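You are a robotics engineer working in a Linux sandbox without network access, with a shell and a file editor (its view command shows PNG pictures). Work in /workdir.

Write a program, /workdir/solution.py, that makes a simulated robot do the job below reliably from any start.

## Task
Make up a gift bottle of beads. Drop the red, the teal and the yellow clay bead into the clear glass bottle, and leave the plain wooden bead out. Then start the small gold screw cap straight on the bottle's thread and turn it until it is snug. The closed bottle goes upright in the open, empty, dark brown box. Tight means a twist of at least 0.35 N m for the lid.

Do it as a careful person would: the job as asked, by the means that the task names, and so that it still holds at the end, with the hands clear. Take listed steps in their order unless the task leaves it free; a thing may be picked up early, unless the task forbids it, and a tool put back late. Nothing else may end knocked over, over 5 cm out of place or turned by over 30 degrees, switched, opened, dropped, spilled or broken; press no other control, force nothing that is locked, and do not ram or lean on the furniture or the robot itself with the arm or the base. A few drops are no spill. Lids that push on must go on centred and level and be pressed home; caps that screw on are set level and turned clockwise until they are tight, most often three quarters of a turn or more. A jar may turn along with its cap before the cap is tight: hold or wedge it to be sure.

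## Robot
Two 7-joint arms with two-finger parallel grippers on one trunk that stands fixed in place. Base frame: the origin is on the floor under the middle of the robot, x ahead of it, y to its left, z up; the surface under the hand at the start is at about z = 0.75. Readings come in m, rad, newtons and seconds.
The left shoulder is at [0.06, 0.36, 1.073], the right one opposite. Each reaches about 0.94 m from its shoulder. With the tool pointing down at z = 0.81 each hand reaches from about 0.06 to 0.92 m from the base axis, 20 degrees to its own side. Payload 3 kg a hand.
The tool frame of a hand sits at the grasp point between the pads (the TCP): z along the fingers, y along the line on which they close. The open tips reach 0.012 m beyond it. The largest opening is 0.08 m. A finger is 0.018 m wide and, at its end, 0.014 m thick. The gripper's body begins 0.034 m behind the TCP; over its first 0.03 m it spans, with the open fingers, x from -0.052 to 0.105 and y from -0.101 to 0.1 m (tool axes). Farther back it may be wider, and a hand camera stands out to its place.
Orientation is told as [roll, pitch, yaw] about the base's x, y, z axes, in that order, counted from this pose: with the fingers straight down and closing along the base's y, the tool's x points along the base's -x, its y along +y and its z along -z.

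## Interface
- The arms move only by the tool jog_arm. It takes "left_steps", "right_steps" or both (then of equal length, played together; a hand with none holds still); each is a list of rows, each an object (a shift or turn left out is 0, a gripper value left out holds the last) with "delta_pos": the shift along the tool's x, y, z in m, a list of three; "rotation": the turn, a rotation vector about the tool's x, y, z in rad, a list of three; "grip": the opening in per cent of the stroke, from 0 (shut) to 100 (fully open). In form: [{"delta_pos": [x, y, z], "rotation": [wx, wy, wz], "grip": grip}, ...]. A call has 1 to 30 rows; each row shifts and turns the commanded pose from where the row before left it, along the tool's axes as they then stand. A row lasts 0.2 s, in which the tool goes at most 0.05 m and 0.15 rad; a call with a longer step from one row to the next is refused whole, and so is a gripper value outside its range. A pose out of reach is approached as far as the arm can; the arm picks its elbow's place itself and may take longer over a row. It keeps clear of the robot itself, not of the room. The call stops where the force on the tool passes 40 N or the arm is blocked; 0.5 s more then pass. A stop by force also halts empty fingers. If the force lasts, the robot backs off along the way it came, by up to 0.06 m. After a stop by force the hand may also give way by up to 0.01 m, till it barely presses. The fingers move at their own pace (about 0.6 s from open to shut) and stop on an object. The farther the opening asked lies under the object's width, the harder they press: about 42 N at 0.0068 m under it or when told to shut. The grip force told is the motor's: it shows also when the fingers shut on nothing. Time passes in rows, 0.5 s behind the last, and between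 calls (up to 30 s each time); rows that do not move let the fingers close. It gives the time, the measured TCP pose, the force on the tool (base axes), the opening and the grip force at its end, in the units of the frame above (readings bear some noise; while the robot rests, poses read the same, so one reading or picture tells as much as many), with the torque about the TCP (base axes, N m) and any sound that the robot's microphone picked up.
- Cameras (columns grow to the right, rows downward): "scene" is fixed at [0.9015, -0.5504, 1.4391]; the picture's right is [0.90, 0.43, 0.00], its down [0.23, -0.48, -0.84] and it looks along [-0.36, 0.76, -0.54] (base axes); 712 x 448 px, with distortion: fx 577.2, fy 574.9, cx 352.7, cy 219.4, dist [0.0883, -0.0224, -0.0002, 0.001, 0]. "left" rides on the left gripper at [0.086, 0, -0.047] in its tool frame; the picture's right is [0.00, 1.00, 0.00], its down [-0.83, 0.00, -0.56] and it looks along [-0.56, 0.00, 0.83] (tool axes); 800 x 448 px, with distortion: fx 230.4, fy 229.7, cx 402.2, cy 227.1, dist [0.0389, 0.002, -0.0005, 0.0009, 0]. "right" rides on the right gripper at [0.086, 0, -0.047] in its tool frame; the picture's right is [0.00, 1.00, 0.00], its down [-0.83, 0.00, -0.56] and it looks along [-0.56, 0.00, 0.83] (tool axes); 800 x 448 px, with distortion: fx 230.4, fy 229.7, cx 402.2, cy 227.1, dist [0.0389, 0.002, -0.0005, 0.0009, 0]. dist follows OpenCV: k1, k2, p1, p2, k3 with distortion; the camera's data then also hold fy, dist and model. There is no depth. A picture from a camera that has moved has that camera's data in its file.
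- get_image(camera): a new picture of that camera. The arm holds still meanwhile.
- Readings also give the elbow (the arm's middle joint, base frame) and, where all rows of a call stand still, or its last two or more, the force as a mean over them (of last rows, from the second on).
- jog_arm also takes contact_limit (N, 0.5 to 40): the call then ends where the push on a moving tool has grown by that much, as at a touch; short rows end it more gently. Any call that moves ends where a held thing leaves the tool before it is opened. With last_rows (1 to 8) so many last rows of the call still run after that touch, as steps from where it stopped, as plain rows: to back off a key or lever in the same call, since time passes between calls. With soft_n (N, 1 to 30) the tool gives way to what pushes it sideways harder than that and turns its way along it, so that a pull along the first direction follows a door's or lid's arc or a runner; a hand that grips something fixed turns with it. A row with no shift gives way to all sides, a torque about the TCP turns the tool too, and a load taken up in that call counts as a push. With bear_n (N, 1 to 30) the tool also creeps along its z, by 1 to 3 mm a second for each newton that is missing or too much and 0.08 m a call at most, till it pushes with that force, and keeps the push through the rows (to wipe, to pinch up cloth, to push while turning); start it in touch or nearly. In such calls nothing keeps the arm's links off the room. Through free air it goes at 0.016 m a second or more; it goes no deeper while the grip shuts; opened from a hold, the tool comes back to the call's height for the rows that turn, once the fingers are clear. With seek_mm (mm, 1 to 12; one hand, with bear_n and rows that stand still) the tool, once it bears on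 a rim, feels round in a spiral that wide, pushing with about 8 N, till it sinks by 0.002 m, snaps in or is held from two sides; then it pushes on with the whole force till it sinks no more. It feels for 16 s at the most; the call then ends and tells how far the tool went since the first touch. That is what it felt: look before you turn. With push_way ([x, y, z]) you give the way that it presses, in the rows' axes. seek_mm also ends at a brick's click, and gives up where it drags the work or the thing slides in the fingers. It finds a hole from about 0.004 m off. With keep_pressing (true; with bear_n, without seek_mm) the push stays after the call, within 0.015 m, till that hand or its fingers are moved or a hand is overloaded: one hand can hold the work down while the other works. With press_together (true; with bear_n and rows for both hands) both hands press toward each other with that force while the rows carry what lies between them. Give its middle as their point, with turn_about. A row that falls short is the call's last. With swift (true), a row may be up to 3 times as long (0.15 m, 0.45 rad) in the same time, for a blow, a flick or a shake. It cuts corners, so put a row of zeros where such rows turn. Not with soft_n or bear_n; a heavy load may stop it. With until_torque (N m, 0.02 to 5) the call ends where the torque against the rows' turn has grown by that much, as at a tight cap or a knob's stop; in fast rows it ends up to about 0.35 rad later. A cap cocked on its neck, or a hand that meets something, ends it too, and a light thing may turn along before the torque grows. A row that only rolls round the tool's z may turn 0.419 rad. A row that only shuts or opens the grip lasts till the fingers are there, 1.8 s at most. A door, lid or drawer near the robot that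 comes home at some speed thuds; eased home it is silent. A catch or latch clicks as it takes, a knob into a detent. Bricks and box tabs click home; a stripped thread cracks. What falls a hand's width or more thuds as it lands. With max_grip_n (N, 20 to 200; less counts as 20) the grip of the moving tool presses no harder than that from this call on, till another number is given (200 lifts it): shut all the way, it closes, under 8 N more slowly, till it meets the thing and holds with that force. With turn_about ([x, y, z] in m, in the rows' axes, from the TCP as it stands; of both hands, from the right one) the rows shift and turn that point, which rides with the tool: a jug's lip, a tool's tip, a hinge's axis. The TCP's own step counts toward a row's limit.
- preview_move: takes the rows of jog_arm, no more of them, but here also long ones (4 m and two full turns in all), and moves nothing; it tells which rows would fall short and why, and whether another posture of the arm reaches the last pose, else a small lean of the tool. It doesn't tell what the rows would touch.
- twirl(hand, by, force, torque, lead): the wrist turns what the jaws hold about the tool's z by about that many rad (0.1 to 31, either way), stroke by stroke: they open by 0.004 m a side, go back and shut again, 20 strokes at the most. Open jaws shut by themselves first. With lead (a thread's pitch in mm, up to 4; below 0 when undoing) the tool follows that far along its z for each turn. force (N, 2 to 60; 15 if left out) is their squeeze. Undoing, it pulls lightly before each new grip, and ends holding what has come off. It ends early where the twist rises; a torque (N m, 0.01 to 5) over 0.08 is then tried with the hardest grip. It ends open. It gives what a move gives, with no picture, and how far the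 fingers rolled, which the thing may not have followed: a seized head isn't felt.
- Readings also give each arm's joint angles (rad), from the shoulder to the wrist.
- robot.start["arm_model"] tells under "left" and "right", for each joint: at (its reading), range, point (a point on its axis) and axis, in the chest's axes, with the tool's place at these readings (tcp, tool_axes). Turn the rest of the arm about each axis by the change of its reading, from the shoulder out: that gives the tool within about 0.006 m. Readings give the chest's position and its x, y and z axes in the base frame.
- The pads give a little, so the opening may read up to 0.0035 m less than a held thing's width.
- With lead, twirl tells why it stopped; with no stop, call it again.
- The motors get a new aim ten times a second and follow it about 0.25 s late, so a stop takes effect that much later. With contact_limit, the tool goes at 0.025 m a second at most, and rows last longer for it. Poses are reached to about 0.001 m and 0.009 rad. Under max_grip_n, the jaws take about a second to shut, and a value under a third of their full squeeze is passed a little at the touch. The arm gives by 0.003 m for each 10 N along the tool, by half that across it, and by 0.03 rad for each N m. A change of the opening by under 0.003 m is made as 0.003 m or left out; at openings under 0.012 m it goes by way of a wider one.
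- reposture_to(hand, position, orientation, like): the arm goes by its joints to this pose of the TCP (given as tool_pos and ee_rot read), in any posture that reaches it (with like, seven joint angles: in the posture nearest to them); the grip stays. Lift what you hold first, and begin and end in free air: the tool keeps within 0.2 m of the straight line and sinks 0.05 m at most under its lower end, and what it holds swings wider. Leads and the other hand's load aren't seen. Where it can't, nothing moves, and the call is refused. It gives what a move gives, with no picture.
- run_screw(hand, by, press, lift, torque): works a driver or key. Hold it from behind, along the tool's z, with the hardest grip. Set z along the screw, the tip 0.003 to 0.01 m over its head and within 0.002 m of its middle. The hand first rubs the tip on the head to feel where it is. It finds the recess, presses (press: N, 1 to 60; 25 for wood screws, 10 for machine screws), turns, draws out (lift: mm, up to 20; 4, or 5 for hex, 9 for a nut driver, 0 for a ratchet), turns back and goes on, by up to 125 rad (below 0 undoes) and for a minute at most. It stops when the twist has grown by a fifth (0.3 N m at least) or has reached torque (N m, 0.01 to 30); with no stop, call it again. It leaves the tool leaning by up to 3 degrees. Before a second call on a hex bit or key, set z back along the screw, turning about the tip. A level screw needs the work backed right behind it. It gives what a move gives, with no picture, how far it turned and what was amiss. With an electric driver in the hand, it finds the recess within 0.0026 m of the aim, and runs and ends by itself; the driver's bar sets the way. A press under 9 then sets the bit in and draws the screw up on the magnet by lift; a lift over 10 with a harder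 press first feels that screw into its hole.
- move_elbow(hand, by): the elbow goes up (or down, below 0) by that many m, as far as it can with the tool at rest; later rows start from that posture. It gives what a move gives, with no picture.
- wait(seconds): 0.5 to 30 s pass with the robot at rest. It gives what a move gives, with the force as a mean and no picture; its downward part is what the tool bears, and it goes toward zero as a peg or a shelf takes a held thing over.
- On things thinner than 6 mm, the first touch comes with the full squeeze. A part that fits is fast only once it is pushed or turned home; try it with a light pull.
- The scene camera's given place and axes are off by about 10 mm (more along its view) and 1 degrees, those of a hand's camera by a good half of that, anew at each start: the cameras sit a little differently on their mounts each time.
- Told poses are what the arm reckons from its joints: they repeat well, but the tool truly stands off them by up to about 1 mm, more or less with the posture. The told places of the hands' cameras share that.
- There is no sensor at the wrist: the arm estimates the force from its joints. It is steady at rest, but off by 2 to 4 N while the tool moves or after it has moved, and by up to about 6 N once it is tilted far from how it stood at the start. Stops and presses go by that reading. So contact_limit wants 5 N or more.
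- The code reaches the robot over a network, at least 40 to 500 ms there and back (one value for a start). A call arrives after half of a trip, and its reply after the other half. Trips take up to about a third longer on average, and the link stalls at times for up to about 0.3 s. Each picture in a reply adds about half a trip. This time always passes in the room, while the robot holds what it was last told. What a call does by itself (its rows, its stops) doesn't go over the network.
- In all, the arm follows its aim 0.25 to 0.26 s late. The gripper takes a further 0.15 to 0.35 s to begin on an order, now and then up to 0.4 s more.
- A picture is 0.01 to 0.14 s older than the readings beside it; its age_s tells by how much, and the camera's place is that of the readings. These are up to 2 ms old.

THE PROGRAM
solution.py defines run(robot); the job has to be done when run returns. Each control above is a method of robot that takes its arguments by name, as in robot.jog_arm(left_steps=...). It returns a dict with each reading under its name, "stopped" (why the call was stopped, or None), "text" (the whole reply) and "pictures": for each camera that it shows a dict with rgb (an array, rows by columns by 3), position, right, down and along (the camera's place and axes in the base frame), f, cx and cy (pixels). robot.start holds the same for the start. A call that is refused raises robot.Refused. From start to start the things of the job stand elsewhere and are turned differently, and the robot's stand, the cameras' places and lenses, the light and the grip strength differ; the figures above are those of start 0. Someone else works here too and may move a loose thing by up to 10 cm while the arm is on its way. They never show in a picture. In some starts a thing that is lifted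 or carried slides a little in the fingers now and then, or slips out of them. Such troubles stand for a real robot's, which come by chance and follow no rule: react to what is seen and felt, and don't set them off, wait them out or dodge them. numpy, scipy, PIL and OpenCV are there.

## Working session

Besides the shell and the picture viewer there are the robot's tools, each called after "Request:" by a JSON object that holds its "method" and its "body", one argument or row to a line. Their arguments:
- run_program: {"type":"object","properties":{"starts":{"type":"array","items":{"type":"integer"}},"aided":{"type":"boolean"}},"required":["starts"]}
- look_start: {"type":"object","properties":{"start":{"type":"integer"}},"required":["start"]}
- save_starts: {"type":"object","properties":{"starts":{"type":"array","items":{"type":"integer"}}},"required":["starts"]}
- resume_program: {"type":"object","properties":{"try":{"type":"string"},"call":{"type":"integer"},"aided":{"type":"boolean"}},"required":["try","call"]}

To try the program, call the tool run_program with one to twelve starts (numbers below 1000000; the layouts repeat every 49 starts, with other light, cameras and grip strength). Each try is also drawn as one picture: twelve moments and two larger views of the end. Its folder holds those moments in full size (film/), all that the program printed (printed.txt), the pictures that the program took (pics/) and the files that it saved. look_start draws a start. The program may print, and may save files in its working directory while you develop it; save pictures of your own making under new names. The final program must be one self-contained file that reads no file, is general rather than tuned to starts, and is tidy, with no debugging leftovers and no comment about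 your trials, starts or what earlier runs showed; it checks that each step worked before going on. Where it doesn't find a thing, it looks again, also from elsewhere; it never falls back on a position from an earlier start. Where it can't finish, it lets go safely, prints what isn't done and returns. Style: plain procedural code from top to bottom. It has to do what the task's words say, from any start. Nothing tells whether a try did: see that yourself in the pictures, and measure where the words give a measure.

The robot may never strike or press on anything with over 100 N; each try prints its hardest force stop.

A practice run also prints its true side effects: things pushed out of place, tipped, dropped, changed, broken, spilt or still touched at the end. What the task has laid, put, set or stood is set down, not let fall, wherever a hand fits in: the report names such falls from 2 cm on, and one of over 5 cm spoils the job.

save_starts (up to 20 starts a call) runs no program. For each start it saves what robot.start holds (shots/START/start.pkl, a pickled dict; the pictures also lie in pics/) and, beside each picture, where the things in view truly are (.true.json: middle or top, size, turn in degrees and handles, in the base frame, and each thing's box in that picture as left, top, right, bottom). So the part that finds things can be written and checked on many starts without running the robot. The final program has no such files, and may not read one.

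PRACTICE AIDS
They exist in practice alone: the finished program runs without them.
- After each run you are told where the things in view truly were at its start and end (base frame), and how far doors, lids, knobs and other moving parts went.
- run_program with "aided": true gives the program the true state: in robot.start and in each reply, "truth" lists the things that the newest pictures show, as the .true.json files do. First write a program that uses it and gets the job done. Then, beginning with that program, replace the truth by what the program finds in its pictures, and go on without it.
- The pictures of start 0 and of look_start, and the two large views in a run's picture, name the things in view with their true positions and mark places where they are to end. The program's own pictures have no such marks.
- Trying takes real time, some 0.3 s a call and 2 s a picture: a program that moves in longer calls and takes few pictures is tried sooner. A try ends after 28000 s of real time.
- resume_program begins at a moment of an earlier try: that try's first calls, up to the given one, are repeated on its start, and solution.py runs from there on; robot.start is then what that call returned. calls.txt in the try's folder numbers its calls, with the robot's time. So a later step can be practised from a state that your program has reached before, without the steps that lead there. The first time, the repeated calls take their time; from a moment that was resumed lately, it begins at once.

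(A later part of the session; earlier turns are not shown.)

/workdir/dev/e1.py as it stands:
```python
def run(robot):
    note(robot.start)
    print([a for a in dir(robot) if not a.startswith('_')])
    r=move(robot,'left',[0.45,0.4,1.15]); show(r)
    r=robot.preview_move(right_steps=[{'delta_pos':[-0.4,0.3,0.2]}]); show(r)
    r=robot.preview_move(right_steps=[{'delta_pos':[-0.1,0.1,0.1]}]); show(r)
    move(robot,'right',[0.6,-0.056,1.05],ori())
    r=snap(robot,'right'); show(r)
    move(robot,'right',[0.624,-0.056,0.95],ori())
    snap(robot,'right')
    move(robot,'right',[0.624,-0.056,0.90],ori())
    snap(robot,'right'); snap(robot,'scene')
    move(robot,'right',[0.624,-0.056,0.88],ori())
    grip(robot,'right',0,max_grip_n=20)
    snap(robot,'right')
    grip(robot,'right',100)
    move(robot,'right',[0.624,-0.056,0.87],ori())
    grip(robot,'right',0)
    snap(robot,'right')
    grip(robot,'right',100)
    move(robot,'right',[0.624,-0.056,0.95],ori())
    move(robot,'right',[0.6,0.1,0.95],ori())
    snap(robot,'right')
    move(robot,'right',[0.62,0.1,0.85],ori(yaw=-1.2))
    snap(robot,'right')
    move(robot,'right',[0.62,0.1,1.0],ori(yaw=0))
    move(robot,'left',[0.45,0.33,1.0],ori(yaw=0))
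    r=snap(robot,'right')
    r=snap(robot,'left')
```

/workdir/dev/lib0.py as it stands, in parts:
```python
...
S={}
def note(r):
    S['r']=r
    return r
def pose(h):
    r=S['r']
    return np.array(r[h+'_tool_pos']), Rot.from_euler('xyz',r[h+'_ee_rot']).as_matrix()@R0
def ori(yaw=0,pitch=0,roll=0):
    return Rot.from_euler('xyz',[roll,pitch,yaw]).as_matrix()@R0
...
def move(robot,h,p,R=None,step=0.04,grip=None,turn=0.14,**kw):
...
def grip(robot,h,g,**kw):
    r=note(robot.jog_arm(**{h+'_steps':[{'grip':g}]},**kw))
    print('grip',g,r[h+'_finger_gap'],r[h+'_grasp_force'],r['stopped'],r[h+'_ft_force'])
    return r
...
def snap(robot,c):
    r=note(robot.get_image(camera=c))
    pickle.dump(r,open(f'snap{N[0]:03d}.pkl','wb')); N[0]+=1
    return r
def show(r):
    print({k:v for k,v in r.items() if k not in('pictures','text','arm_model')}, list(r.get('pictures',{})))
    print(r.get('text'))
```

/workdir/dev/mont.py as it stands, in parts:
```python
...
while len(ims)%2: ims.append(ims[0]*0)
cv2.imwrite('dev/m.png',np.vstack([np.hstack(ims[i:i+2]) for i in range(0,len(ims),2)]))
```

```bash
cd /workdir; ls runs/003_start3 runs/003_start3/*/; cut -c1-900 runs/003_start3/printed.txt; cat runs/003_start3/calls.txt | cut -c1-300
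```

```text
runs/003_start3:
calls.txt
film
film.png
pics
printed.txt
snap000.pkl
solution.py

runs/003_start3/film/:
00_0s.png
01_0s.png
02_0s.png
03_0s.png
04_0s.png
05_0s.png
06_4s.png
07_4s.png
08_4s.png
09_4s.png
10_4s.png
11_4s.png

runs/003_start3/pics/:
000_left.json
000_left.png
000_right.json
000_right.png
000_scene.json
000_scene.png
005_right.json
005_right.png
['Refused', 'start']
left -> [0.45 0.4  1.15] err [-0.3  0.8 -0.1] rot [-0.003 -0.002 -0.002] F [0.7, 2.0, 0.3] T [-0.28, -0.15, -0.02] gap 0.0799 q [0.143, -0.541, -0.209, 2.388, -0.108, 1.286, -0.007]
{'stopped': None, 'time_s': 2.2, 'left_tool_pos': [0.4497, 0.4008, 1.1499], 'left_ee_rot': [-0.003, -0.002, -0.002], 'left_ft_force': [0.7, 2.0, 0.3], 'left_ft_torque': [-0.28, -0.15, -0.02], 'left_finger_gap': 0.0799, 'left_grasp_force': 0.0, 'left_joint angles': [0.143, -0.541, -0.209, 2.388, -0.108, 1.286, -0.007], 'left_elbow': [-0.0301, 0.3899, 1.385], 'right_tool_pos': [0.5075, -0.2466, 1.1896], 'right_ee_rot': [0.0, 0.0, -0.002], 'right_ft_force': [0.1, 0.7, -0.6], 'right_ft_torque': [-0.14, 0.01, -0.09], 'right_finger_gap': 0.0799, 'right_grasp_force': 0.1, 'right_joint angles': [0.133, -0.316, 0.101, 2.103, 0.031, 1.353, 0.222], 'right_elbow': [0.0388, -0.354, 1.3989], "left joints allow a turn about the tool's z of": [4.538, -2.269], 'chest position': [-0.0001, -0.0002, 1.0731], 'chest axes': [[1.0, 0.0001, 0.0], [-0.0001, 1.0, 0.0002], [0.0, -0.0002, 1.0]], 'truth': [{'name': 
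time_s: 2.2
left_tool_pos: [0.4497, 0.4008, 1.1499]
left_ee_rot: [-0.003, -0.002, -0.002]
left_ft_force: [0.7, 2.0, 0.3]
left_ft_torque: [-0.28, -0.15, -0.02]
left_finger_gap: 0.0799
left_grasp_force: 0.0
left_joint angles: [0.143, -0.541, -0.209, 2.388, -0.108, 1.286, -0.007]
left_elbow: [-0.0301, 0.3899, 1.385]
right_tool_pos: [0.5075, -0.2466, 1.1896]
right_ee_rot: [0.0, 0.0, -0.002]
right_ft_force: [0.1, 0.7, -0.6]
right_ft_torque: [-0.14, 0.01, -0.09]
right_finger_gap: 0.0799
right_grasp_force: 0.1
right_joint angles: [0.133, -0.316, 0.101, 2.103, 0.031, 1.353, 0.222]
right_elbow: [0.0388, -0.354, 1.3989]
left joints allow a turn about the tool's z of: [4.538, -2.269]
chest position: [-0.0001, -0.0002, 1.0731]
chest axes: [[1.0, 0.0001, 0.0], [-0.0001, 1.0, 0.0002], [0.0, -0.0002, 1.0]]
{'stopped': None, 'right hand would fall short': 'row 1 (row 1: the arm is stretched; short by 0.178 m and 0.0 rad; no clear posture reaches the last pose from here)', 'truth': [{'name': 'clay bead', 'centre': [0.604, -0.156, 0.758], 'size': [0.021, 0.02, 0.016], 'yaw': -33.0, 'tilt': 0, 'foot_top_z': [0.75, 0.766]}, {'name': 'gift bottle', 'centre': [0.624, -0.056, 0.814], 'size': [0.066, 0.066, 0.128], 'yaw': -56.0, 'tilt': 0, 'foot_top_z': [0.75, 0.878]}, {'name': 'clay bead', 'centre': [0.565, -0.164, 0.758], 'size': [0.021, 0.02, 0.016], 'yaw': 167.0, 'tilt': 0, 'foot_top_z': [0.75, 0.766]}, {'name': 'clay bead', 'centre': [0.68, -0.149, 0.758], 'size': [0.021, 0.02, 0.016], 'yaw': 39.0, 'tilt': 0, 'foot_top_z': [0.75, 0.766]}, {'name': 'kraft gift box inside', 'top': [0.617, 0.254, 0.752], 'size': [0.094, 0.07], 'yaw': 121.0}, {'name': 'wood bead', 'centre': [0.59, -0.33, 0.758], '
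right hand would fall short: row 1 (row 1: the arm is stretched; short by 0.178 m and 0.0 rad; no clear posture reaches the last pose from here)
{'stopped': None, 'every row is in reach': '', 'truth': [{'name': 'clay bead', 'centre': [0.604, -0.156, 0.758], 'size': [0.021, 0.02, 0.016], 'yaw': -33.0, 'tilt': 0, 'foot_top_z': [0.75, 0.766]}, {'name': 'gift bottle', 'centre': [0.624, -0.056, 0.814], 'size': [0.066, 0.066, 0.128], 'yaw': -56.0, 'tilt': 0, 'foot_top_z': [0.75, 0.878]}, {'name': 'clay bead', 'centre': [0.565, -0.164, 0.758], 'size': [0.021, 0.02, 0.016], 'yaw': 167.0, 'tilt': 0, 'foot_top_z': [0.75, 0.766]}, {'name': 'clay bead', 'centre': [0.68, -0.149, 0.758], 'size': [0.021, 0.02, 0.016], 'yaw': 39.0, 'tilt': 0, 'foot_top_z': [0.75, 0.766]}, {'name': 'kraft gift box inside', 'top': [0.617, 0.254, 0.752], 'size': [0.094, 0.07], 'yaw': 121.0}, {'name': 'wood bead', 'centre': [0.59, -0.33, 0.758], 'size': [0.018, 0.017, 0.016], 'yaw': 0.0, 'tilt': 0, 'foot_top_z': [0.75, 0.766]}]} []
every row is in reach
right -> [ 0.6   -0.056  1.05 ] err [-0.3  0.2  0.6] rot [-0.002  0.    -0.002] F [-0.8, -1.4, -0.6] T [0.19, -0.17, -0.23] gap 0.0799 q [0.271, 0.241, 0.264, 1.815, -0.072, 1.094, 0.562]
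{'stopped': None, 'taken': '', 'truth': [{'name': 'clay bead', 'centre': [0.604, -0.156, 0.758], 'size': [0.021, 0.02, 0.016], 'yaw': -33.0, 'tilt': 0, 'foot_top_z': [0.75, 0.766]}, {'name': 'gift bottle', 'centre': [0.624, -0.056, 0.814], 'size': [0.066, 0.066, 0.128], 'yaw': -56.0, 'tilt': 0, 'foot_top_z': [0.75, 0.878]}, {'name': 'clay bead', 'centre': [0.565, -0.164, 0.758], 'size': [0.021, 0.02, 0.016], 'yaw': 167.0, 'tilt': 0, 'foot_top_z': [0.75, 0.766]}, {'name': 'clay bead', 'centre': [0.68, -0.149, 0.758], 'size': [0.021, 0.02, 0.016], 'yaw': 39.0, 'tilt': 0, 'foot_top_z': [0.75, 0.766]}, {'name': 'kraft gift box inside', 'top': [0.617, 0.254, 0.752], 'size': [0.094, 0.07], 'yaw': 121.0}, {'name': 'lid', 'centre': [0.67, 0.05, 0.758], 'size': [0.04, 0.04, 0.016], 'yaw': 0.0, 'tilt': 0, 'foot_top_z': [0.75, 0.766]}, {'name': 'badge front', 'centre': [0.82, -0.08, 0.754], 'size':
taken
Traceback (most recent call last):
  File "solution.py", line 53, in run
    move(robot,'right',[0.624,-0.056,0.95],ori())
    ~~~~^^^^^^^^^^^^^^^^^^^^^^^^^^^^^^^^^^^^^^^^^
  File "solution.py", line 23, in move
    p0,Ra=pose(h)
          ~~~~^^^
  File "solution.py", line 10, in pose
    return np.array(r[h+'_tool_pos']), Rot.from_euler('xyz',r[h+'_ee_rot']).as_matrix()@R0
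                    ~^^^^^^^^^^^^^^^
KeyError: 'right_tool_pos'
1 2.2 s jog_arm
2 2.2 s preview_move
3 2.3 s preview_move
4 4.2 s jog_arm
5 4.3 s get_image
```

```bash
cd /workdir; python3 - <<'E'
s=open('dev/lib0.py').read()
s=s.replace("""    S['r']=r
    return r""","""    S['r']={**S.get('r',{}),**r}
    return r""")
s=s.replace("pickle.dump(r,open","pickle.dump(S['r'],open")
s=s.replace("('pictures','text','arm_model')","('pictures','text','arm_model','truth')").replace("    print(r.get('text'))\n","")
open('dev/lib0.py','w').write(s)
E
cat dev/lib0.py dev/e1.py > solution.py
```

```text
(no output)
```

Request:
{"method": "run_program", "body": {
  "starts": [3],
  "aided": true
}}

```text
start 3: the program ran to its end; ended at 26 s after 27 calls; force stops 0; side effects: none; picture: runs/004_start3/film.png
truly, at the start (base frame, m): clay bead middle [0.604, -0.156, 0.758], turned -33.0 degrees; gift bottle middle [0.624, -0.056, 0.814], turned -56.0 degrees; clay bead middle [0.565, -0.164, 0.758], turned 167.0 degrees; clay bead middle [0.68, -0.149, 0.758], turned 39.0 degrees; kraft gift box inside top [0.617, 0.254, 0.752], turned 121.0 degrees; wood bead middle [0.59, -0.33, 0.758], turned 0.0 degrees
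truly, at the end (base frame, m): clay bead middle [0.604, -0.156, 0.758], turned -33.0 degrees; gift bottle middle [0.624, -0.056, 0.814], turned -56.0 degrees; clay bead middle [0.565, -0.164, 0.758], turned 167.0 degrees; clay bead middle [0.68, -0.149, 0.758], turned 39.0 degrees; kraft gift box inside top [0.617, 0.254, 0.752], turned 121.0 degrees; lid middle [0.67, 0.05, 0.758], turned 0.0 degrees; kraft gift box middle [0.617, 0.254, 0.765], turned 121.0 degrees; wooden plaque middle [0.815, 0.165, 0.756], turned -90.0 degrees; separated paint bottle middle [0.895, 0.2, 0.8], turned -90.0 degrees; badge front middle [0.82, -0.08, 0.754], turned -90.0 degrees; wooden rosette middle [0.91, 0.04, 0.754], turned -90.0 degrees; badge front middle [0.88, -0.08, 0.754], turned -90.0 degrees; separated paint bottle middle [0.94, 0.25, 0.8], turned -90.0 degrees; badge back middle [0.82, -0.16, 0.753], turned -90.0 degrees; badge front middle [0.94, -0.08, 0.754], turned -90.0 degrees; badge back middle [0.88, -0.16, 0.753], turned -90.0 degrees
03, 0.031, 1.353, 0.222], 'right_elbow': [0.0388, -0.354, 1.3989], "left joints allow a turn about the tool's z of": [4.538, -2.269], 'chest position': [-0.0001, -0.0002, 1.0731], 'chest axes': [[1.0, 0.0001, 0.0], [-0.0001, 1.0, 0.0002], [0.0, -0.0002, 1.0]]} []
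{'stopped': None, 'right hand would fall short': 'row 1 (row 1: the arm is stretched; short by 0.178 m and 0.0 rad; no clear posture reaches the last pose from here)'} []
{'stopped': None, 'every row is in reach': ''} []
right -> [ 0.6   -0.056  1.05 ] err [-0.3  0.2  0.6] rot [-0.002  0.    -0.002] F [-0.8, -1.4, -0.6] T [0.19, -0.17, -0.23] gap 0.0799 q [0.271, 0.241, 0.264, 1.815, -0.072, 1.094, 0.562]
{'stopped': None, 'taken': ''} ['right']
right -> [ 0.624 -0.056  0.95 ] err [0.1 0.7 0.8] rot [ 0.    -0.001  0.   ] F [-0.4, -1.1, -0.4] T [0.08, 0.07, -0.15] gap 0.0799 q [0.281, 0.415, 0.236, 1.833, -0.12, 0.908, 0.572]
right -> [ 0.624 -0.056  0.9  ] err [ 0.1  0.3 -0.9] rot [0. 0. 0.] F [0.4, 0.2, -1.1] T [0.06, 0.08, -0.05] gap 0.0799 q [0.291, 0.496, 0.22, 1.855, -0.145, 0.806, 0.588]
right -> [ 0.624 -0.056  0.88 ] err [-0.6 -0.4 -0.2] rot [ 0.     0.    -0.002] F [0.5, -0.3, 0.4] T [0.04, 0.02, -0.02] gap 0.0799 q [0.295, 0.525, 0.213, 1.862, -0.154, 0.77, 0.593]
grip 0 0.0337 19.7 None [0.9, -0.5, 0.0]
grip 100 0.0796 0.1 None [0.9, -0.6, 0.0]
right -> [ 0.624 -0.056  0.87 ] err [ 0.  -0.1  1.4] rot [0.003 0.004 0.002] F [-0.2, 0.1, 0.1] T [0.05, 0.03, -0.07] gap 0.0796 q [0.295, 0.543, 0.213, 1.861, -0.152, 0.756, 0.588]
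grip 0 0.0347 19.6 None [-0.3, 0.1, -0.3]
grip 100 0.0796 0.0 None [0.0, 0.6, -0.8]
right -> [ 0.624 -0.056  0.95 ] err [ 0.1 -0.1  0.2] rot [0.003 0.002 0.001] F [-0.1, -1.0, -1.0] T [0.16, 0.01, -0.08] gap 0.0796 q [0.283, 0.415, 0.234, 1.836, -0.115, 0.904, 0.565]
right -> [0.6  0.1  0.95] err [0.2 0.5 0. ] rot [-0.     0.002  0.002] F [0.0, -0.6, -2.8] T [0.13, -0.05, -0.08] gap 0.0796 q [0.504, 0.632, 0.257, 1.491, -0.173, 1.044, 0.799]
right -> [0.62 0.1  0.85] err [ 0.2 -1.3  0. ] rot [-0.003 -0.001 -0.006] F [0.1, -0.5, -0.2] T [0.02, 0.0, -0.06] gap 0.0796 q [0.675, 0.805, 0.014, 1.44, -0.017, 0.899, 1.902]
right -> [0.62 0.1  1.  ] err [-0.5 -0.3  0.5] rot [-0.005 -0.     0.005] F [-0.4, 0.3, -0.8] T [0.07, 0.03, -0.17] gap 0.0796 q [0.518, 0.634, 0.232, 1.349, -0.152, 1.178, 0.761]
left -> [0.45 0.33 1.  ] err [-0.2 -0.4  0.4] rot [0.002 0.    0.   ] F [-0.4, 2.6, 0.0] T [-0.26, -0.06, 0.01] gap 0.0799 q [0.199, -0.382, -0.124, 2.667, -0.063, 0.857, 0.126]
```

```bash
cd /workdir; ls runs/004_start3/pics; cat > dev/mp.py <<'E'
import sys,cv2,numpy as np,os
ims=[]
for f in sys.argv[1:]:
    im=cv2.imread(f); o=np.zeros((448,800,3),np.uint8); o[:min(448,im.shape[0]),:min(800,im.shape[1])]=im[:448,:800]
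    cv2.putText(o,os.path.basename(f),(5,20),0,0.6,(0,0,255),2); ims.append(o)
while len(ims)%2: ims.append(ims[0]*0)
cv2.imwrite('dev/m.png',np.vstack([np.hstack(ims[i:i+2]) for i in range(0,len(ims),2)]))
E
python3 dev/mp.py $(ls runs/004_start3/pics/*.png | grep -v /000_ | head -8)
```

```text
000_left.json
000_left.png
000_right.json
000_right.png
000_scene.json
000_scene.png
005_right.json
005_right.png
008_right.json
008_right.png
010_right.json
010_right.png
011_scene.json
011_scene.png
014_right.json
014_right.png
019_right.json
019_right.png
024_right.json
024_right.png
026_right.json
026_right.png
030_right.json
030_right.png
031_left.json
031_left.png
```

View /workdir/dev/m.png

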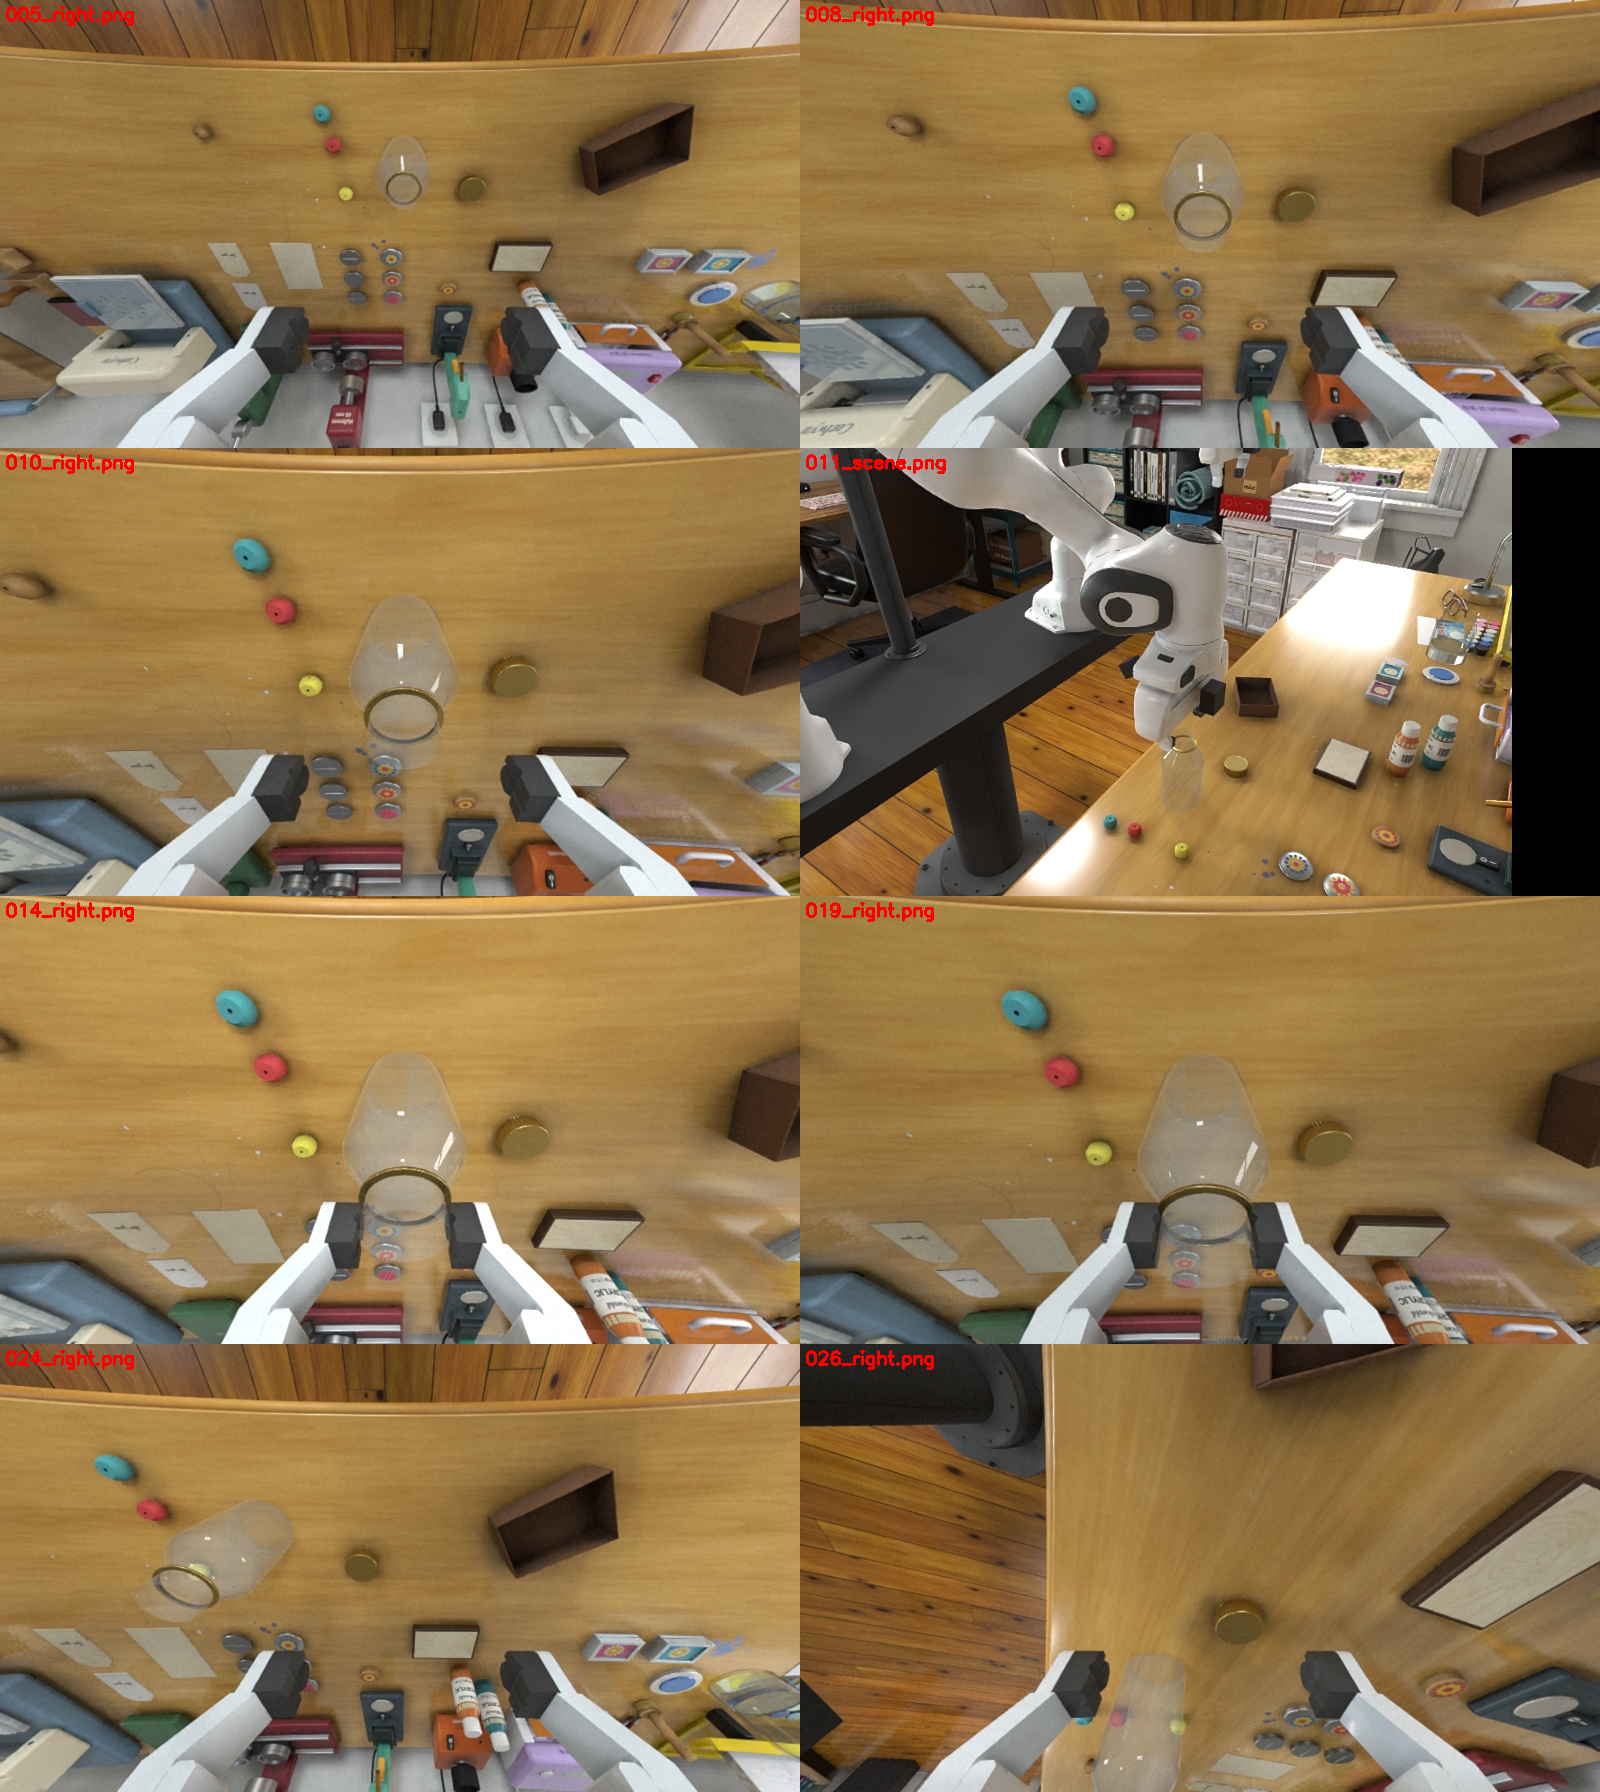

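```bash
cd /workdir; python3 - <<'E'
import cv2,numpy as np
a=cv2.imread('runs/004_start3/pics/010_right.png')[130:350,320:560]
b=cv2.imread('runs/004_start3/pics/024_right.png')[130:350,110:350]
c=cv2.imread('runs/004_start3/pics/011_scene.png')[160:380,280:520]
d=cv2.imread('runs/004_start3/pics/008_right.png')[90:310,320:560]
cv2.imwrite('dev/m.png',cv2.resize(np.vstack([np.hstack([a,b]),np.hstack([c,d])]),None,fx=3,fy=3,interpolation=cv2.INTER_CUBIC))
E
```

```text
(no output)
```

View /workdir/dev/m.png

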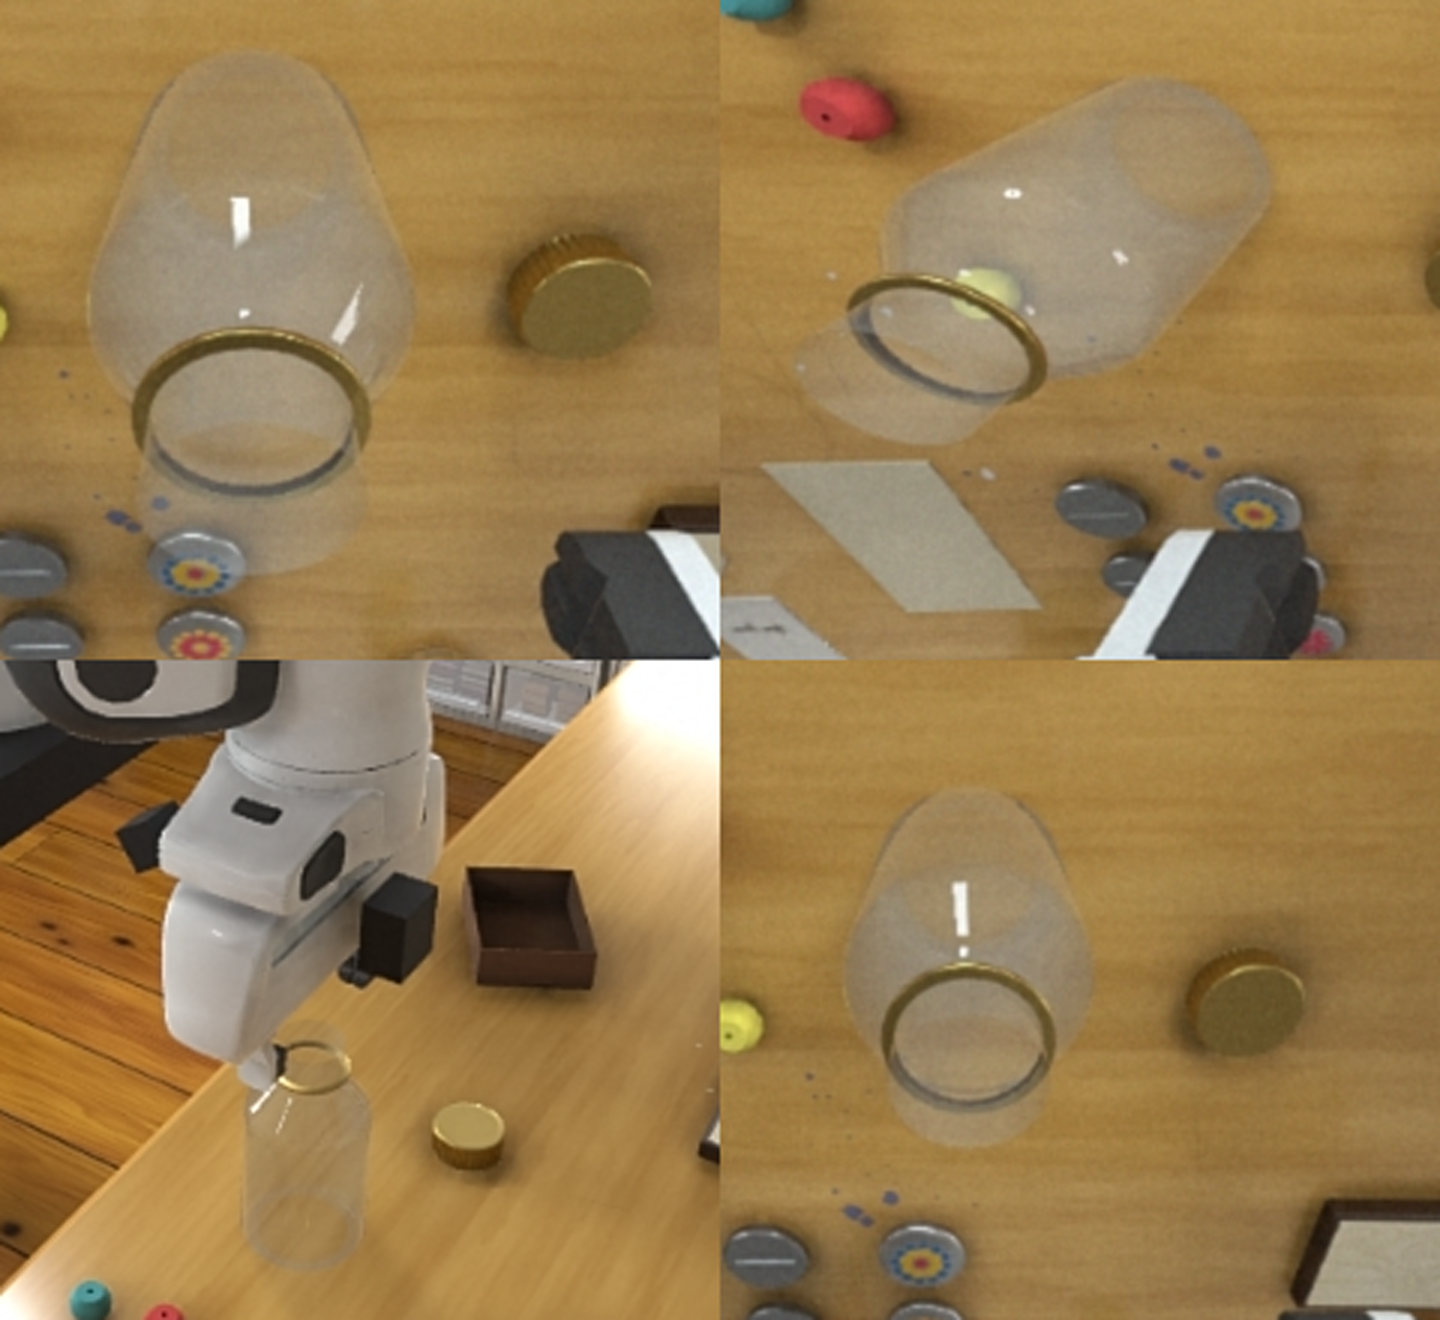

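```bash
cd /workdir; cat > dev/e2.py <<'E'
def tr(robot,c='right'):
    r=snap(robot,c)
    for t in r['truth']:
        if t['name'] in('lid','gift bottle'): print('   ',{k:v for k,v in t.items() if k not in('size',)})
def run(robot):
    note(robot.start)
    h='right'
    r=move(robot,'left',[0.45,0.4,1.15])
    move(robot,h,[0.67,0.05,0.95],ori())
    move(robot,h,[0.67,0.05,0.95],ori(yaw=-0.9))
    move(robot,h,[0.67,0.05,0.766],ori(yaw=-0.9),step=0.02)
    grip(robot,h,0,max_grip_n=200)
    move(robot,h,[0.67,0.05,0.92],ori(yaw=-0.9),step=0.02)
    move(robot,h,[0.624,-0.056,0.91],ori(yaw=1.5))
    tr(robot)
    move(robot,h,[0.624,-0.056,0.87],ori(yaw=1.5),step=0.005,contact_limit=6)
    tr(robot)
    r=note(robot.jog_arm(right_steps=[{}]*5,bear_n=10)); show(r)
    for i in range(9):
        r=note(robot.jog_arm(right_steps=[{'rotation':[0,0,0.1]}]*5,bear_n=10,until_torque=0.5))
        print(i,r['stopped'],r['right_tool_pos'],r['right_ee_rot'],r['right_ft_force'],r['right_ft_torque'],r['right_finger_gap'],r['right_grasp_force'],r['right_joint angles'][6])
        print([l for l in r['text'].split('\n') if not l.startswith(('left','right_','chest','time'))])
        tr(robot)
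        if r['stopped']: break
    grip(robot,h,70)
    tr(robot)
    r=note(robot.twirl(hand=h,by=8,force=30,torque=0.5,lead=3)); show(r)
    tr(robot)
    move(robot,h,pose(h)[0]+[0,0,0.06])
    tr(robot);tr(robot,'scene')
E
cat dev/lib0.py dev/e2.py > solution.py
```

```text
(no output)
```

Request:
{"method": "run_program", "body": {
  "starts": [3],
  "aided": true
}}

```text
start 3: the program ran to its end; ended at 76 s after 36 calls; force stops 0; side effects: none; picture: runs/005_start3/film.png
truly, at the start (base frame, m): clay bead middle [0.604, -0.156, 0.758], turned -33.0 degrees; gift bottle middle [0.624, -0.056, 0.814], turned -56.0 degrees; clay bead middle [0.565, -0.164, 0.758], turned 167.0 degrees; clay bead middle [0.68, -0.149, 0.758], turned 39.0 degrees; kraft gift box inside top [0.617, 0.254, 0.752], turned 121.0 degrees; wood bead middle [0.59, -0.33, 0.758], turned 0.0 degrees
truly, at the end (base frame, m): clay bead middle [0.604, -0.156, 0.758], turned -33.0 degrees; gift bottle middle [0.632, -0.057, 0.814], turned -167.0 degrees; clay bead middle [0.565, -0.164, 0.758], turned 167.0 degrees; clay bead middle [0.68, -0.149, 0.758], turned 39.0 degrees; kraft gift box inside top [0.617, 0.254, 0.752], turned 121.0 degrees; lid middle [0.632, -0.057, 0.874], turned -179.0 degrees; badge front middle [0.82, -0.08, 0.754], turned -90.0 degrees; badge back middle [0.82, -0.16, 0.753], turned -90.0 degrees; badge front middle [0.88, -0.08, 0.754], turned -90.0 degrees; wood bead middle [0.59, -0.33, 0.758], turned 0.0 degrees; badge back middle [0.88, -0.16, 0.753], turned -90.0 degrees; wooden plaque middle [0.815, 0.165, 0.756], turned -90.0 degrees; wooden rosette middle [0.91, 0.04, 0.754], turned -90.0 degrees; kraft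 gift box middle [0.617, 0.254, 0.765], turned 121.0 degrees; plain card middle [0.85, -0.27, 0.75], turned -90.0 degrees; badge front middle [0.94, -0.08, 0.754], turned -90.0 degrees
.0381 31.7 2.073
['right hand out of reach, approached as far as the arm can: row 1 (row 1: joint 7 at its end (1 is at the shoulder); short by 0.0 m and 0.105 rad)', "right joints allow a turn about the tool's z of: [0.0, -5.76]"]
    {'name': 'gift bottle', 'centre': [0.624, -0.054, 0.814], 'yaw': -74.0, 'tilt': 1, 'foot_top_z': [0.75, 0.879]}
    {'name': 'lid', 'centre': [0.624, -0.054, 0.875], 'yaw': -80.0, 'tilt': 1, 'foot_top_z': [0.866, 0.883]}
grip 70 0.0561 0.2 None [1.4, -0.7, -0.5]
    {'name': 'gift bottle', 'centre': [0.625, -0.053, 0.814], 'yaw': -75.0, 'tilt': 1, 'foot_top_z': [0.75, 0.879]}
    {'name': 'lid', 'centre': [0.626, -0.053, 0.875], 'yaw': -81.0, 'tilt': 1, 'foot_top_z': [0.866, 0.883]}
{'stopped': None, 'time_s': 75.2, 'left_tool_pos': [0.4495, 0.4003, 1.1497], 'left_ee_rot': [0.0, 0.0, 0.0], 'left_ft_force': [-0.1, 0.1, 0.0], 'left_mean force': [0.2, 0.68, -0.54], 'left_ft_torque': [-0.07, -0.22, 0.05], 'left_finger_gap': 0.0799, 'left_grasp_force': 0.1, 'left_joint angles': [0.143, -0.541, -0.206, 2.388, -0.108, 1.286, -0.003], 'left_elbow': [-0.0299, 0.3902, 1.385], 'right_tool_pos': [0.625, -0.0542, 0.882], 'right_ee_rot': [0.0, 0.014, -0.853], 'right_ft_force': [0.0, 0.4, -0.8], 'right_mean force': [0.06, 0.19, -0.49], 'right_ft_torque': [0.03, -0.07, -0.12], 'right_finger_gap': 0.0585, 'right_grasp_force': 0.1, 'right_joint angles': [1.213, 0.712, -0.815, 1.815, 0.665, 0.915, 0.942], 'right_elbow': [0.2029, -0.1471, 1.275], 'chest position': [-0.0001, -0.0, 1.0731], 'chest axes': [[1.0, 0.0, 0.0], [0.0, 1.0, 0.0], [0.0, 0.0, 1.0]], 'fingers rolled': 7.994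, 'strokes': 4} []
    {'name': 'gift bottle', 'centre': [0.632, -0.057, 0.814], 'yaw': -167.0, 'tilt': 0, 'foot_top_z': [0.75, 0.878]}
    {'name': 'lid', 'centre': [0.632, -0.057, 0.874], 'yaw': -179.0, 'tilt': 0, 'foot_top_z': [0.866, 0.882]}
right -> [ 0.625  -0.0542  0.942 ] err [-0.3  0.3  0.6] rot [0.    0.    0.001] F [0.7, 0.1, -2.3] T [0.04, 0.1, -0.13] gap 0.0585 q [1.257, 0.613, -0.878, 1.803, 0.571, 1.002, 0.995]
    {'name': 'gift bottle', 'centre': [0.632, -0.057, 0.814], 'yaw': -167.0, 'tilt': 0, 'foot_top_z': [0.75, 0.878]}
    {'name': 'lid', 'centre': [0.632, -0.057, 0.874], 'yaw': -179.0, 'tilt': 0, 'foot_top_z': [0.866, 0.882]}
    {'name': 'gift bottle', 'centre': [0.632, -0.057, 0.814], 'yaw': -167.0, 'tilt': 0, 'foot_top_z': [0.75, 0.878]}
    {'name': 'lid', 'centre': [0.632, -0.057, 0.874], 'yaw': -179.0, 'tilt': 0, 'foot_top_z': [0.866, 0.882]}
```

```bash
cd /workdir; d=$(ls -d runs/* | tail -1); echo $d; cut -c1-1200 $d/printed.txt
```

```text
runs/005_start3
left -> [0.45 0.4  1.15] err [-0.3  0.8 -0.1] rot [-0.003 -0.002 -0.002] F [0.7, 2.0, 0.3] T [-0.28, -0.15, -0.02] gap 0.0799 q [0.143, -0.541, -0.209, 2.388, -0.108, 1.286, -0.007]
right -> [0.67 0.05 0.95] err [-0.7  0.9  0. ] rot [-0.002  0.002 -0.002] F [-1.6, -1.2, -1.1] T [0.14, -0.12, -0.2] gap 0.0799 q [0.424, 0.723, 0.236, 1.333, -0.175, 1.108, 0.682]
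right -> [0.67 0.05 0.95] err [ 0.8 -0.6 -0.2] rot [ 0.003 -0.     0.003] F [1.2, 0.7, -0.9] T [-0.06, 0.16, -0.12] gap 0.0799 q [0.532, 0.709, 0.08, 1.34, -0.056, 1.093, 1.517]
right -> [0.67  0.05  0.766] err [ 0.1  0.6 -0.3] rot [ 0.003 -0.     0.005] F [0.3, 0.1, -1.0] T [0.03, 0.08, 0.0] gap 0.0799 q [0.548, 1.0, 0.058, 1.325, -0.063, 0.817, 1.518]
grip 0 0.0384 33.2 None [0.8, 0.1, -0.8]
right -> [0.67 0.05 0.92] err [-0.5 -0.3 -0.2] rot [-0.001 -0.003 -0.001] F [0.8, -0.2, -1.0] T [0.04, 0.02, -0.09] gap 0.0384 q [0.552, 0.738, 0.056, 1.368, -0.047, 1.035, 1.517]
right -> [ 0.624 -0.056  0.91 ] err [0.4 0.  1.1] rot [-0.003  0.007 -0.001] F [-0.2, -0.5, 0.0] T [0.16, 0.03, -0.14] gap 0.0381 q [0.042, 0.525, 0.501, 1.838, -0.319, 0.867, -0.803]
    {'name': 'gift bottle', 'centre': [0.624, -0.056, 0.814], 'yaw': -56.0, 'tilt': 0, 'foot_top_z': [0.75, 0.878]}
    {'name': 'lid', 'centre': [0.624, -0.056, 0.899], 'yaw': 136.0, 'tilt': 0, 'foot_top_z': [0.891, 0.908]}
STOP stopped in row 7 (right hand): the force on the tool changed by as much as was asked; the commanded pose now lies on the row's line, as far along as the tool got
right -> [ 0.624 -0.056  0.87 ] err [ 0.4  0.3 18.1] rot [ 0.002 -0.    -0.002] F [-0.4, -0.9, -1.6] T [0.17, 0.0, -0.06] gap 0.0381 q [0.052, 0.56, 0.482, 1.85, -0.344, 0.813, -0.787]
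    {'name': 'gift bottle', 'centre': [0.624, -0.055, 0.814], 'yaw': -56.0, 'tilt': 0, 'foot_top_z': [0.75, 0.878]}
    {'name': 'lid', 'centre': [0.624, -0.055, 0.877], 'yaw': 136.0, 'tilt': 0, 'foot_top_z': [0.868, 0.885]}
{'stopped': None, 'time_s': 21.4, 'left_tool_pos': [0.4493, 0.4002, 1.1497], 'left_ee_rot': [0.0, 0.0, 0.0], 'left_ft_force': [1.8, 0.4, 0.2], 'left_mean force': [1.97, 0.43, 0.2], 'left_ft_torque': [0.0, 0.12, 0.02], 'left_finger_gap': 0.0799, 'left_grasp_force': 0.0, 'left_joint angles': [0.143, -0.541, -0.206, 2.388, -0.11, 1.286, -0.003], 'left_elbow': [-0.0299, 0.39, 1.385], 'right_tool_pos': [0.6245, -0.0557, 0.8881], 'right_ee_rot': [-0.002, -0.004, 1.498], 'right_ft_force': [-2.8, -2.5, 9.8], 'right_mean force': [-2.78, -2.51, 9.28], 'right_ft_torque': [0.11, 0.05, -0.03], 'right_finger_gap': 0.0381, 'right_grasp_force': 33.0, 'right_joint angles': [0.054, 0.56, 0.482, 1.85, -0.344, 0.812, -0.787], 'right_elbow': [0.288, -0.31, 1.3018], "right joints allow a turn about the tool's z of": [3.665, -3.142], 'chest position': [-0.0004, -0.0, 1.0731], 'chest axes': [[1.0, 0.0, 0.0003], [0.0, 1.0, 0.0], [-0.0003, 0.0, 1.0]]} []
0 None [0.6243, -0.0555, 0.8878] [-0.002, -0.007, 1.005] [-1.7, -2.2, 10.3] [0.04, 0.08, -0.08] 0.0381 32.2 -0.337
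["right joints allow a turn about the tool's z of: [3.142, -3.665]"]
    {'name': 'gift bottle', 'centre': [0.624, -0.055, 0.814], 'yaw': -56.0, 'tilt': 0, 'foot_top_z': [0.75, 0.878]}
    {'name': 'lid', 'centre': [0.624, -0.055, 0.876], 'yaw': 108.0, 'tilt': 0, 'foot_top_z': [0.868, 0.884]}
1 None [0.6253, -0.0539, 0.8877] [0.003, -0.01, 0.503] [2.3, 1.1, 8.1] [-0.05, 0.12, -0.04] 0.0381 32.9 0.122
["right joints allow a turn about the tool's z of: [2.618, -4.189]"]
    {'name': 'gift bottle', 'centre': [0.625, -0.053, 0.814], 'yaw': -63.0, 'tilt': 0, 'foot_top_z': [0.75, 0.878]}
    {'name': 'lid', 'centre': [0.625, -0.054, 0.876], 'yaw': 79.0, 'tilt': 0, 'foot_top_z': [0.868, 0.884]}
2 None [0.6255, -0.0538, 0.8874] [0.005, -0.009, 0.007] [-0.5, 1.6, 9.3] [-0.1, 0.19, -0.09] 0.0381 32.0 0.579
["right joints allow a turn about the tool's z of: [2.094, -4.712]"]
    {'name': 'gift bottle', 'centre': [0.625, -0.053, 0.814], 'yaw': -64.0, 'tilt': 0, 'foot_top_z': [0.75, 0.878]}
    {'name': 'lid', 'centre': [0.625, -0.054, 0.876], 'yaw': 51.0, 'tilt': 0, 'foot_top_z': [0.868, 0.884]}
3 None [0.626, -0.0538, 0.8871] [0.005, -0.005, -0.496] [1.1, -0.1, 10.2] [-0.1, -0.01, 0.04] 0.0381 32.1 1.042
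["right joints allow a turn about the tool's z of: [1.571, -5.236]"]
    {'name': 'gift bottle', 'centre': [0.626, -0.053, 0.814], 'yaw': -66.0, 'tilt': 0, 'foot_top_z': [0.75, 0.878]}
    {'name': 'lid', 'centre': [0.626, -0.054, 0.875], 'yaw': 22.0, 'tilt': 0, 'foot_top_z': [0.867, 0.884]}
4 None [0.6262, -0.0541, 0.8868] [0.007, -0.002, -0.995] [2.2, 0.8, 10.4] [-0.16, -0.03, -0.08] 0.0381 32.1 1.499
["right joints allow a turn about the tool's z of: [1.047, -5.76]"]
    {'name': 'gift bottle', 'centre': [0.626, -0.054, 0.814], 'yaw': -67.0, 'tilt': 0, 'foot_top_z': [0.75, 0.878]}
    {'name': 'lid', 'centre': [0.626, -0.054, 0.875], 'yaw': -7.0, 'tilt': 0, 'foot_top_z': [0.867, 0.883]}
5 None [0.6265, -0.0547, 0.8864] [0.005, 0.004, -1.494] [1.3, -1.5, 10.7] [0.16, -0.01, -0.09] 0.0381 32.4 1.957
["right joints allow a turn about the tool's z of: [0.524, -6.109]"]
    {'name': 'gift bottle', 'centre': [0.626, -0.055, 0.814], 'yaw': -69.0, 'tilt': 0, 'foot_top_z': [0.75, 0.878]}
    {'name': 'lid', 'centre': [0.626, -0.055, 0.875], 'yaw': -35.0, 'tilt': 0, 'foot_top_z': [0.867, 0.883]}
6 None [0.6262, -0.0551, 0.886] [0.004, 0.011, -1.995] [3.1, -0.2, 7.5] [0.16, 0.08, -0.15] 0.0381 32.8 2.093
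["right joints allow a turn about the tool's z of: [0.175, -6.283]"]
    {'name': 'gift bottle', 'centre': [0.626, -0.055, 0.814], 'yaw': -70.0, 'tilt': 0, 'foot_top_z': [0.75, 0.878]}
    {'name': 'lid', 'centre': [0.626, -0.055, 0.874], 'yaw': -64.0, 'tilt': 0, 'foot_top_z': [0.866, 0.883]}
7 None [0.6248, -0.0545, 0.8859] [-0.007, 0.012, -2.269] [0.2, 3.0, 9.7] [-0.04, 0.11, -0.12] 0.0381 32.4 2.091
['right hand out of reach, approached as far as the arm can: row 3 (row 3: joint 7 at its end (1 is at the shoulder); short by 0.0 m and 0.035 rad)', "right joints allow a turn about the tool's z of: [0.0, -5.585]"]
    {'name': 'gift bottle', 'centre': [0.624, -0.054, 0.814], 'yaw': -74.0, 'tilt': 1, 'foot_top_z': [0.75, 0.879]}
    {'name': 'lid', 'centre': [0.625, -0.055, 0.875], 'yaw': -80.0, 'tilt': 1, 'foot_top_z': [0.866, 0.883]}
8 None [0.6246, -0.0544, 0.8859] [-0.007, 0.012, -2.271] [0.5, 1.7, 9.2] [0.14, 0.14, -0.14] 0.0381 31.7 2.073
['right hand out of reach, approached as far as the arm can: row 1 (row 1: joint 7 at its end (1 is at the shoulder); short by 0.0 m and 0.105 rad)', "right joints allow a turn about the tool's z of: [0.0, -5.76]"]
    {'name': 'gift bottle', 'centre': [0.624, -0.054, 0.814], 'yaw': -74.0, 'tilt': 1, 'foot_top_z': [0.75, 0.879]}
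    {'name': 'lid', 'centre': [0.624, -0.054, 0.875], 'yaw': -80.0, 'tilt': 1, 'foot_top_z': [0.866, 0.883]}
grip 70 0.0561 0.2 None [1.4, -0.7, -0.5]
    {'name': 'gift bottle', 'centre': [0.625, -0.053, 0.814], 'yaw': -75.0, 'tilt': 1, 'foot_top_z': [0.75, 0.879]}
    {'name': 'lid', 'centre': [0.626, -0.053, 0.875], 'yaw': -81.0, 'tilt': 1, 'foot_top_z': [0.866, 0.883]}
{'stopped': None, 'time_s': 75.2, 'left_tool_pos': [0.4495, 0.4003, 1.1497], 'left_ee_rot': [0.0, 0.0, 0.0], 'left_ft_force': [-0.1, 0.1, 0.0], 'left_mean force': [0.2, 0.68, -0.54], 'left_ft_torque': [-0.07, -0.22, 0.05], 'left_finger_gap': 0.0799, 'left_grasp_force': 0.1, 'left_joint angles': [0.143, -0.541, -0.206, 2.388, -0.108, 1.286, -0.003], 'left_elbow': [-0.0299, 0.3902, 1.385], 'right_tool_pos': [0.625, -0.0542, 0.882], 'right_ee_rot': [0.0, 0.014, -0.853], 'right_ft_force': [0.0, 0.4, -0.8], 'right_mean force': [0.06, 0.19, -0.49], 'right_ft_torque': [0.03, -0.07, -0.12], 'right_finger_gap': 0.0585, 'right_grasp_force': 0.1, 'right_joint angles': [1.213, 0.712, -0.815, 1.815, 0.665, 0.915, 0.942], 'right_elbow': [0.2029, -0.1471, 1.275], 'chest position': [-0.0001, -0.0, 1.0731], 'chest axes': [[1.0, 0.0, 0.0], [0.0, 1.0, 0.0], [0.0, 0.0, 1.0]], 'fingers rolled': 7.994, 'strokes': 4} []
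    {'name': 'gift bottle', 'centre': [0.632, -0.057, 0.814], 'yaw': -167.0, 'tilt': 0, 'foot_top_z': [0.75, 0.878]}
    {'name': 'lid', 'centre': [0.632, -0.057, 0.874], 'yaw': -179.0, 'tilt': 0, 'foot_top_z': [0.866, 0.882]}
right -> [ 0.625  -0.0542  0.942 ] err [-0.3  0.3  0.6] rot [0.    0.    0.001] F [0.7, 0.1, -2.3] T [0.04, 0.1, -0.13] gap 0.0585 q [1.257, 0.613, -0.878, 1.803, 0.571, 1.002, 0.995]
    {'name': 'gift bottle', 'centre': [0.632, -0.057, 0.814], 'yaw': -167.0, 'tilt': 0, 'foot_top_z': [0.75, 0.878]}
    {'name': 'lid', 'centre': [0.632, -0.057, 0.874], 'yaw': -179.0, 'tilt': 0, 'foot_top_z': [0.866, 0.882]}
    {'name': 'gift bottle', 'centre': [0.632, -0.057, 0.814], 'yaw': -167.0, 'tilt': 0, 'foot_top_z': [0.75, 0.878]}
    {'name': 'lid', 'centre': [0.632, -0.057, 0.874], 'yaw': -179.0, 'tilt': 0, 'foot_top_z': [0.866, 0.882]}
```

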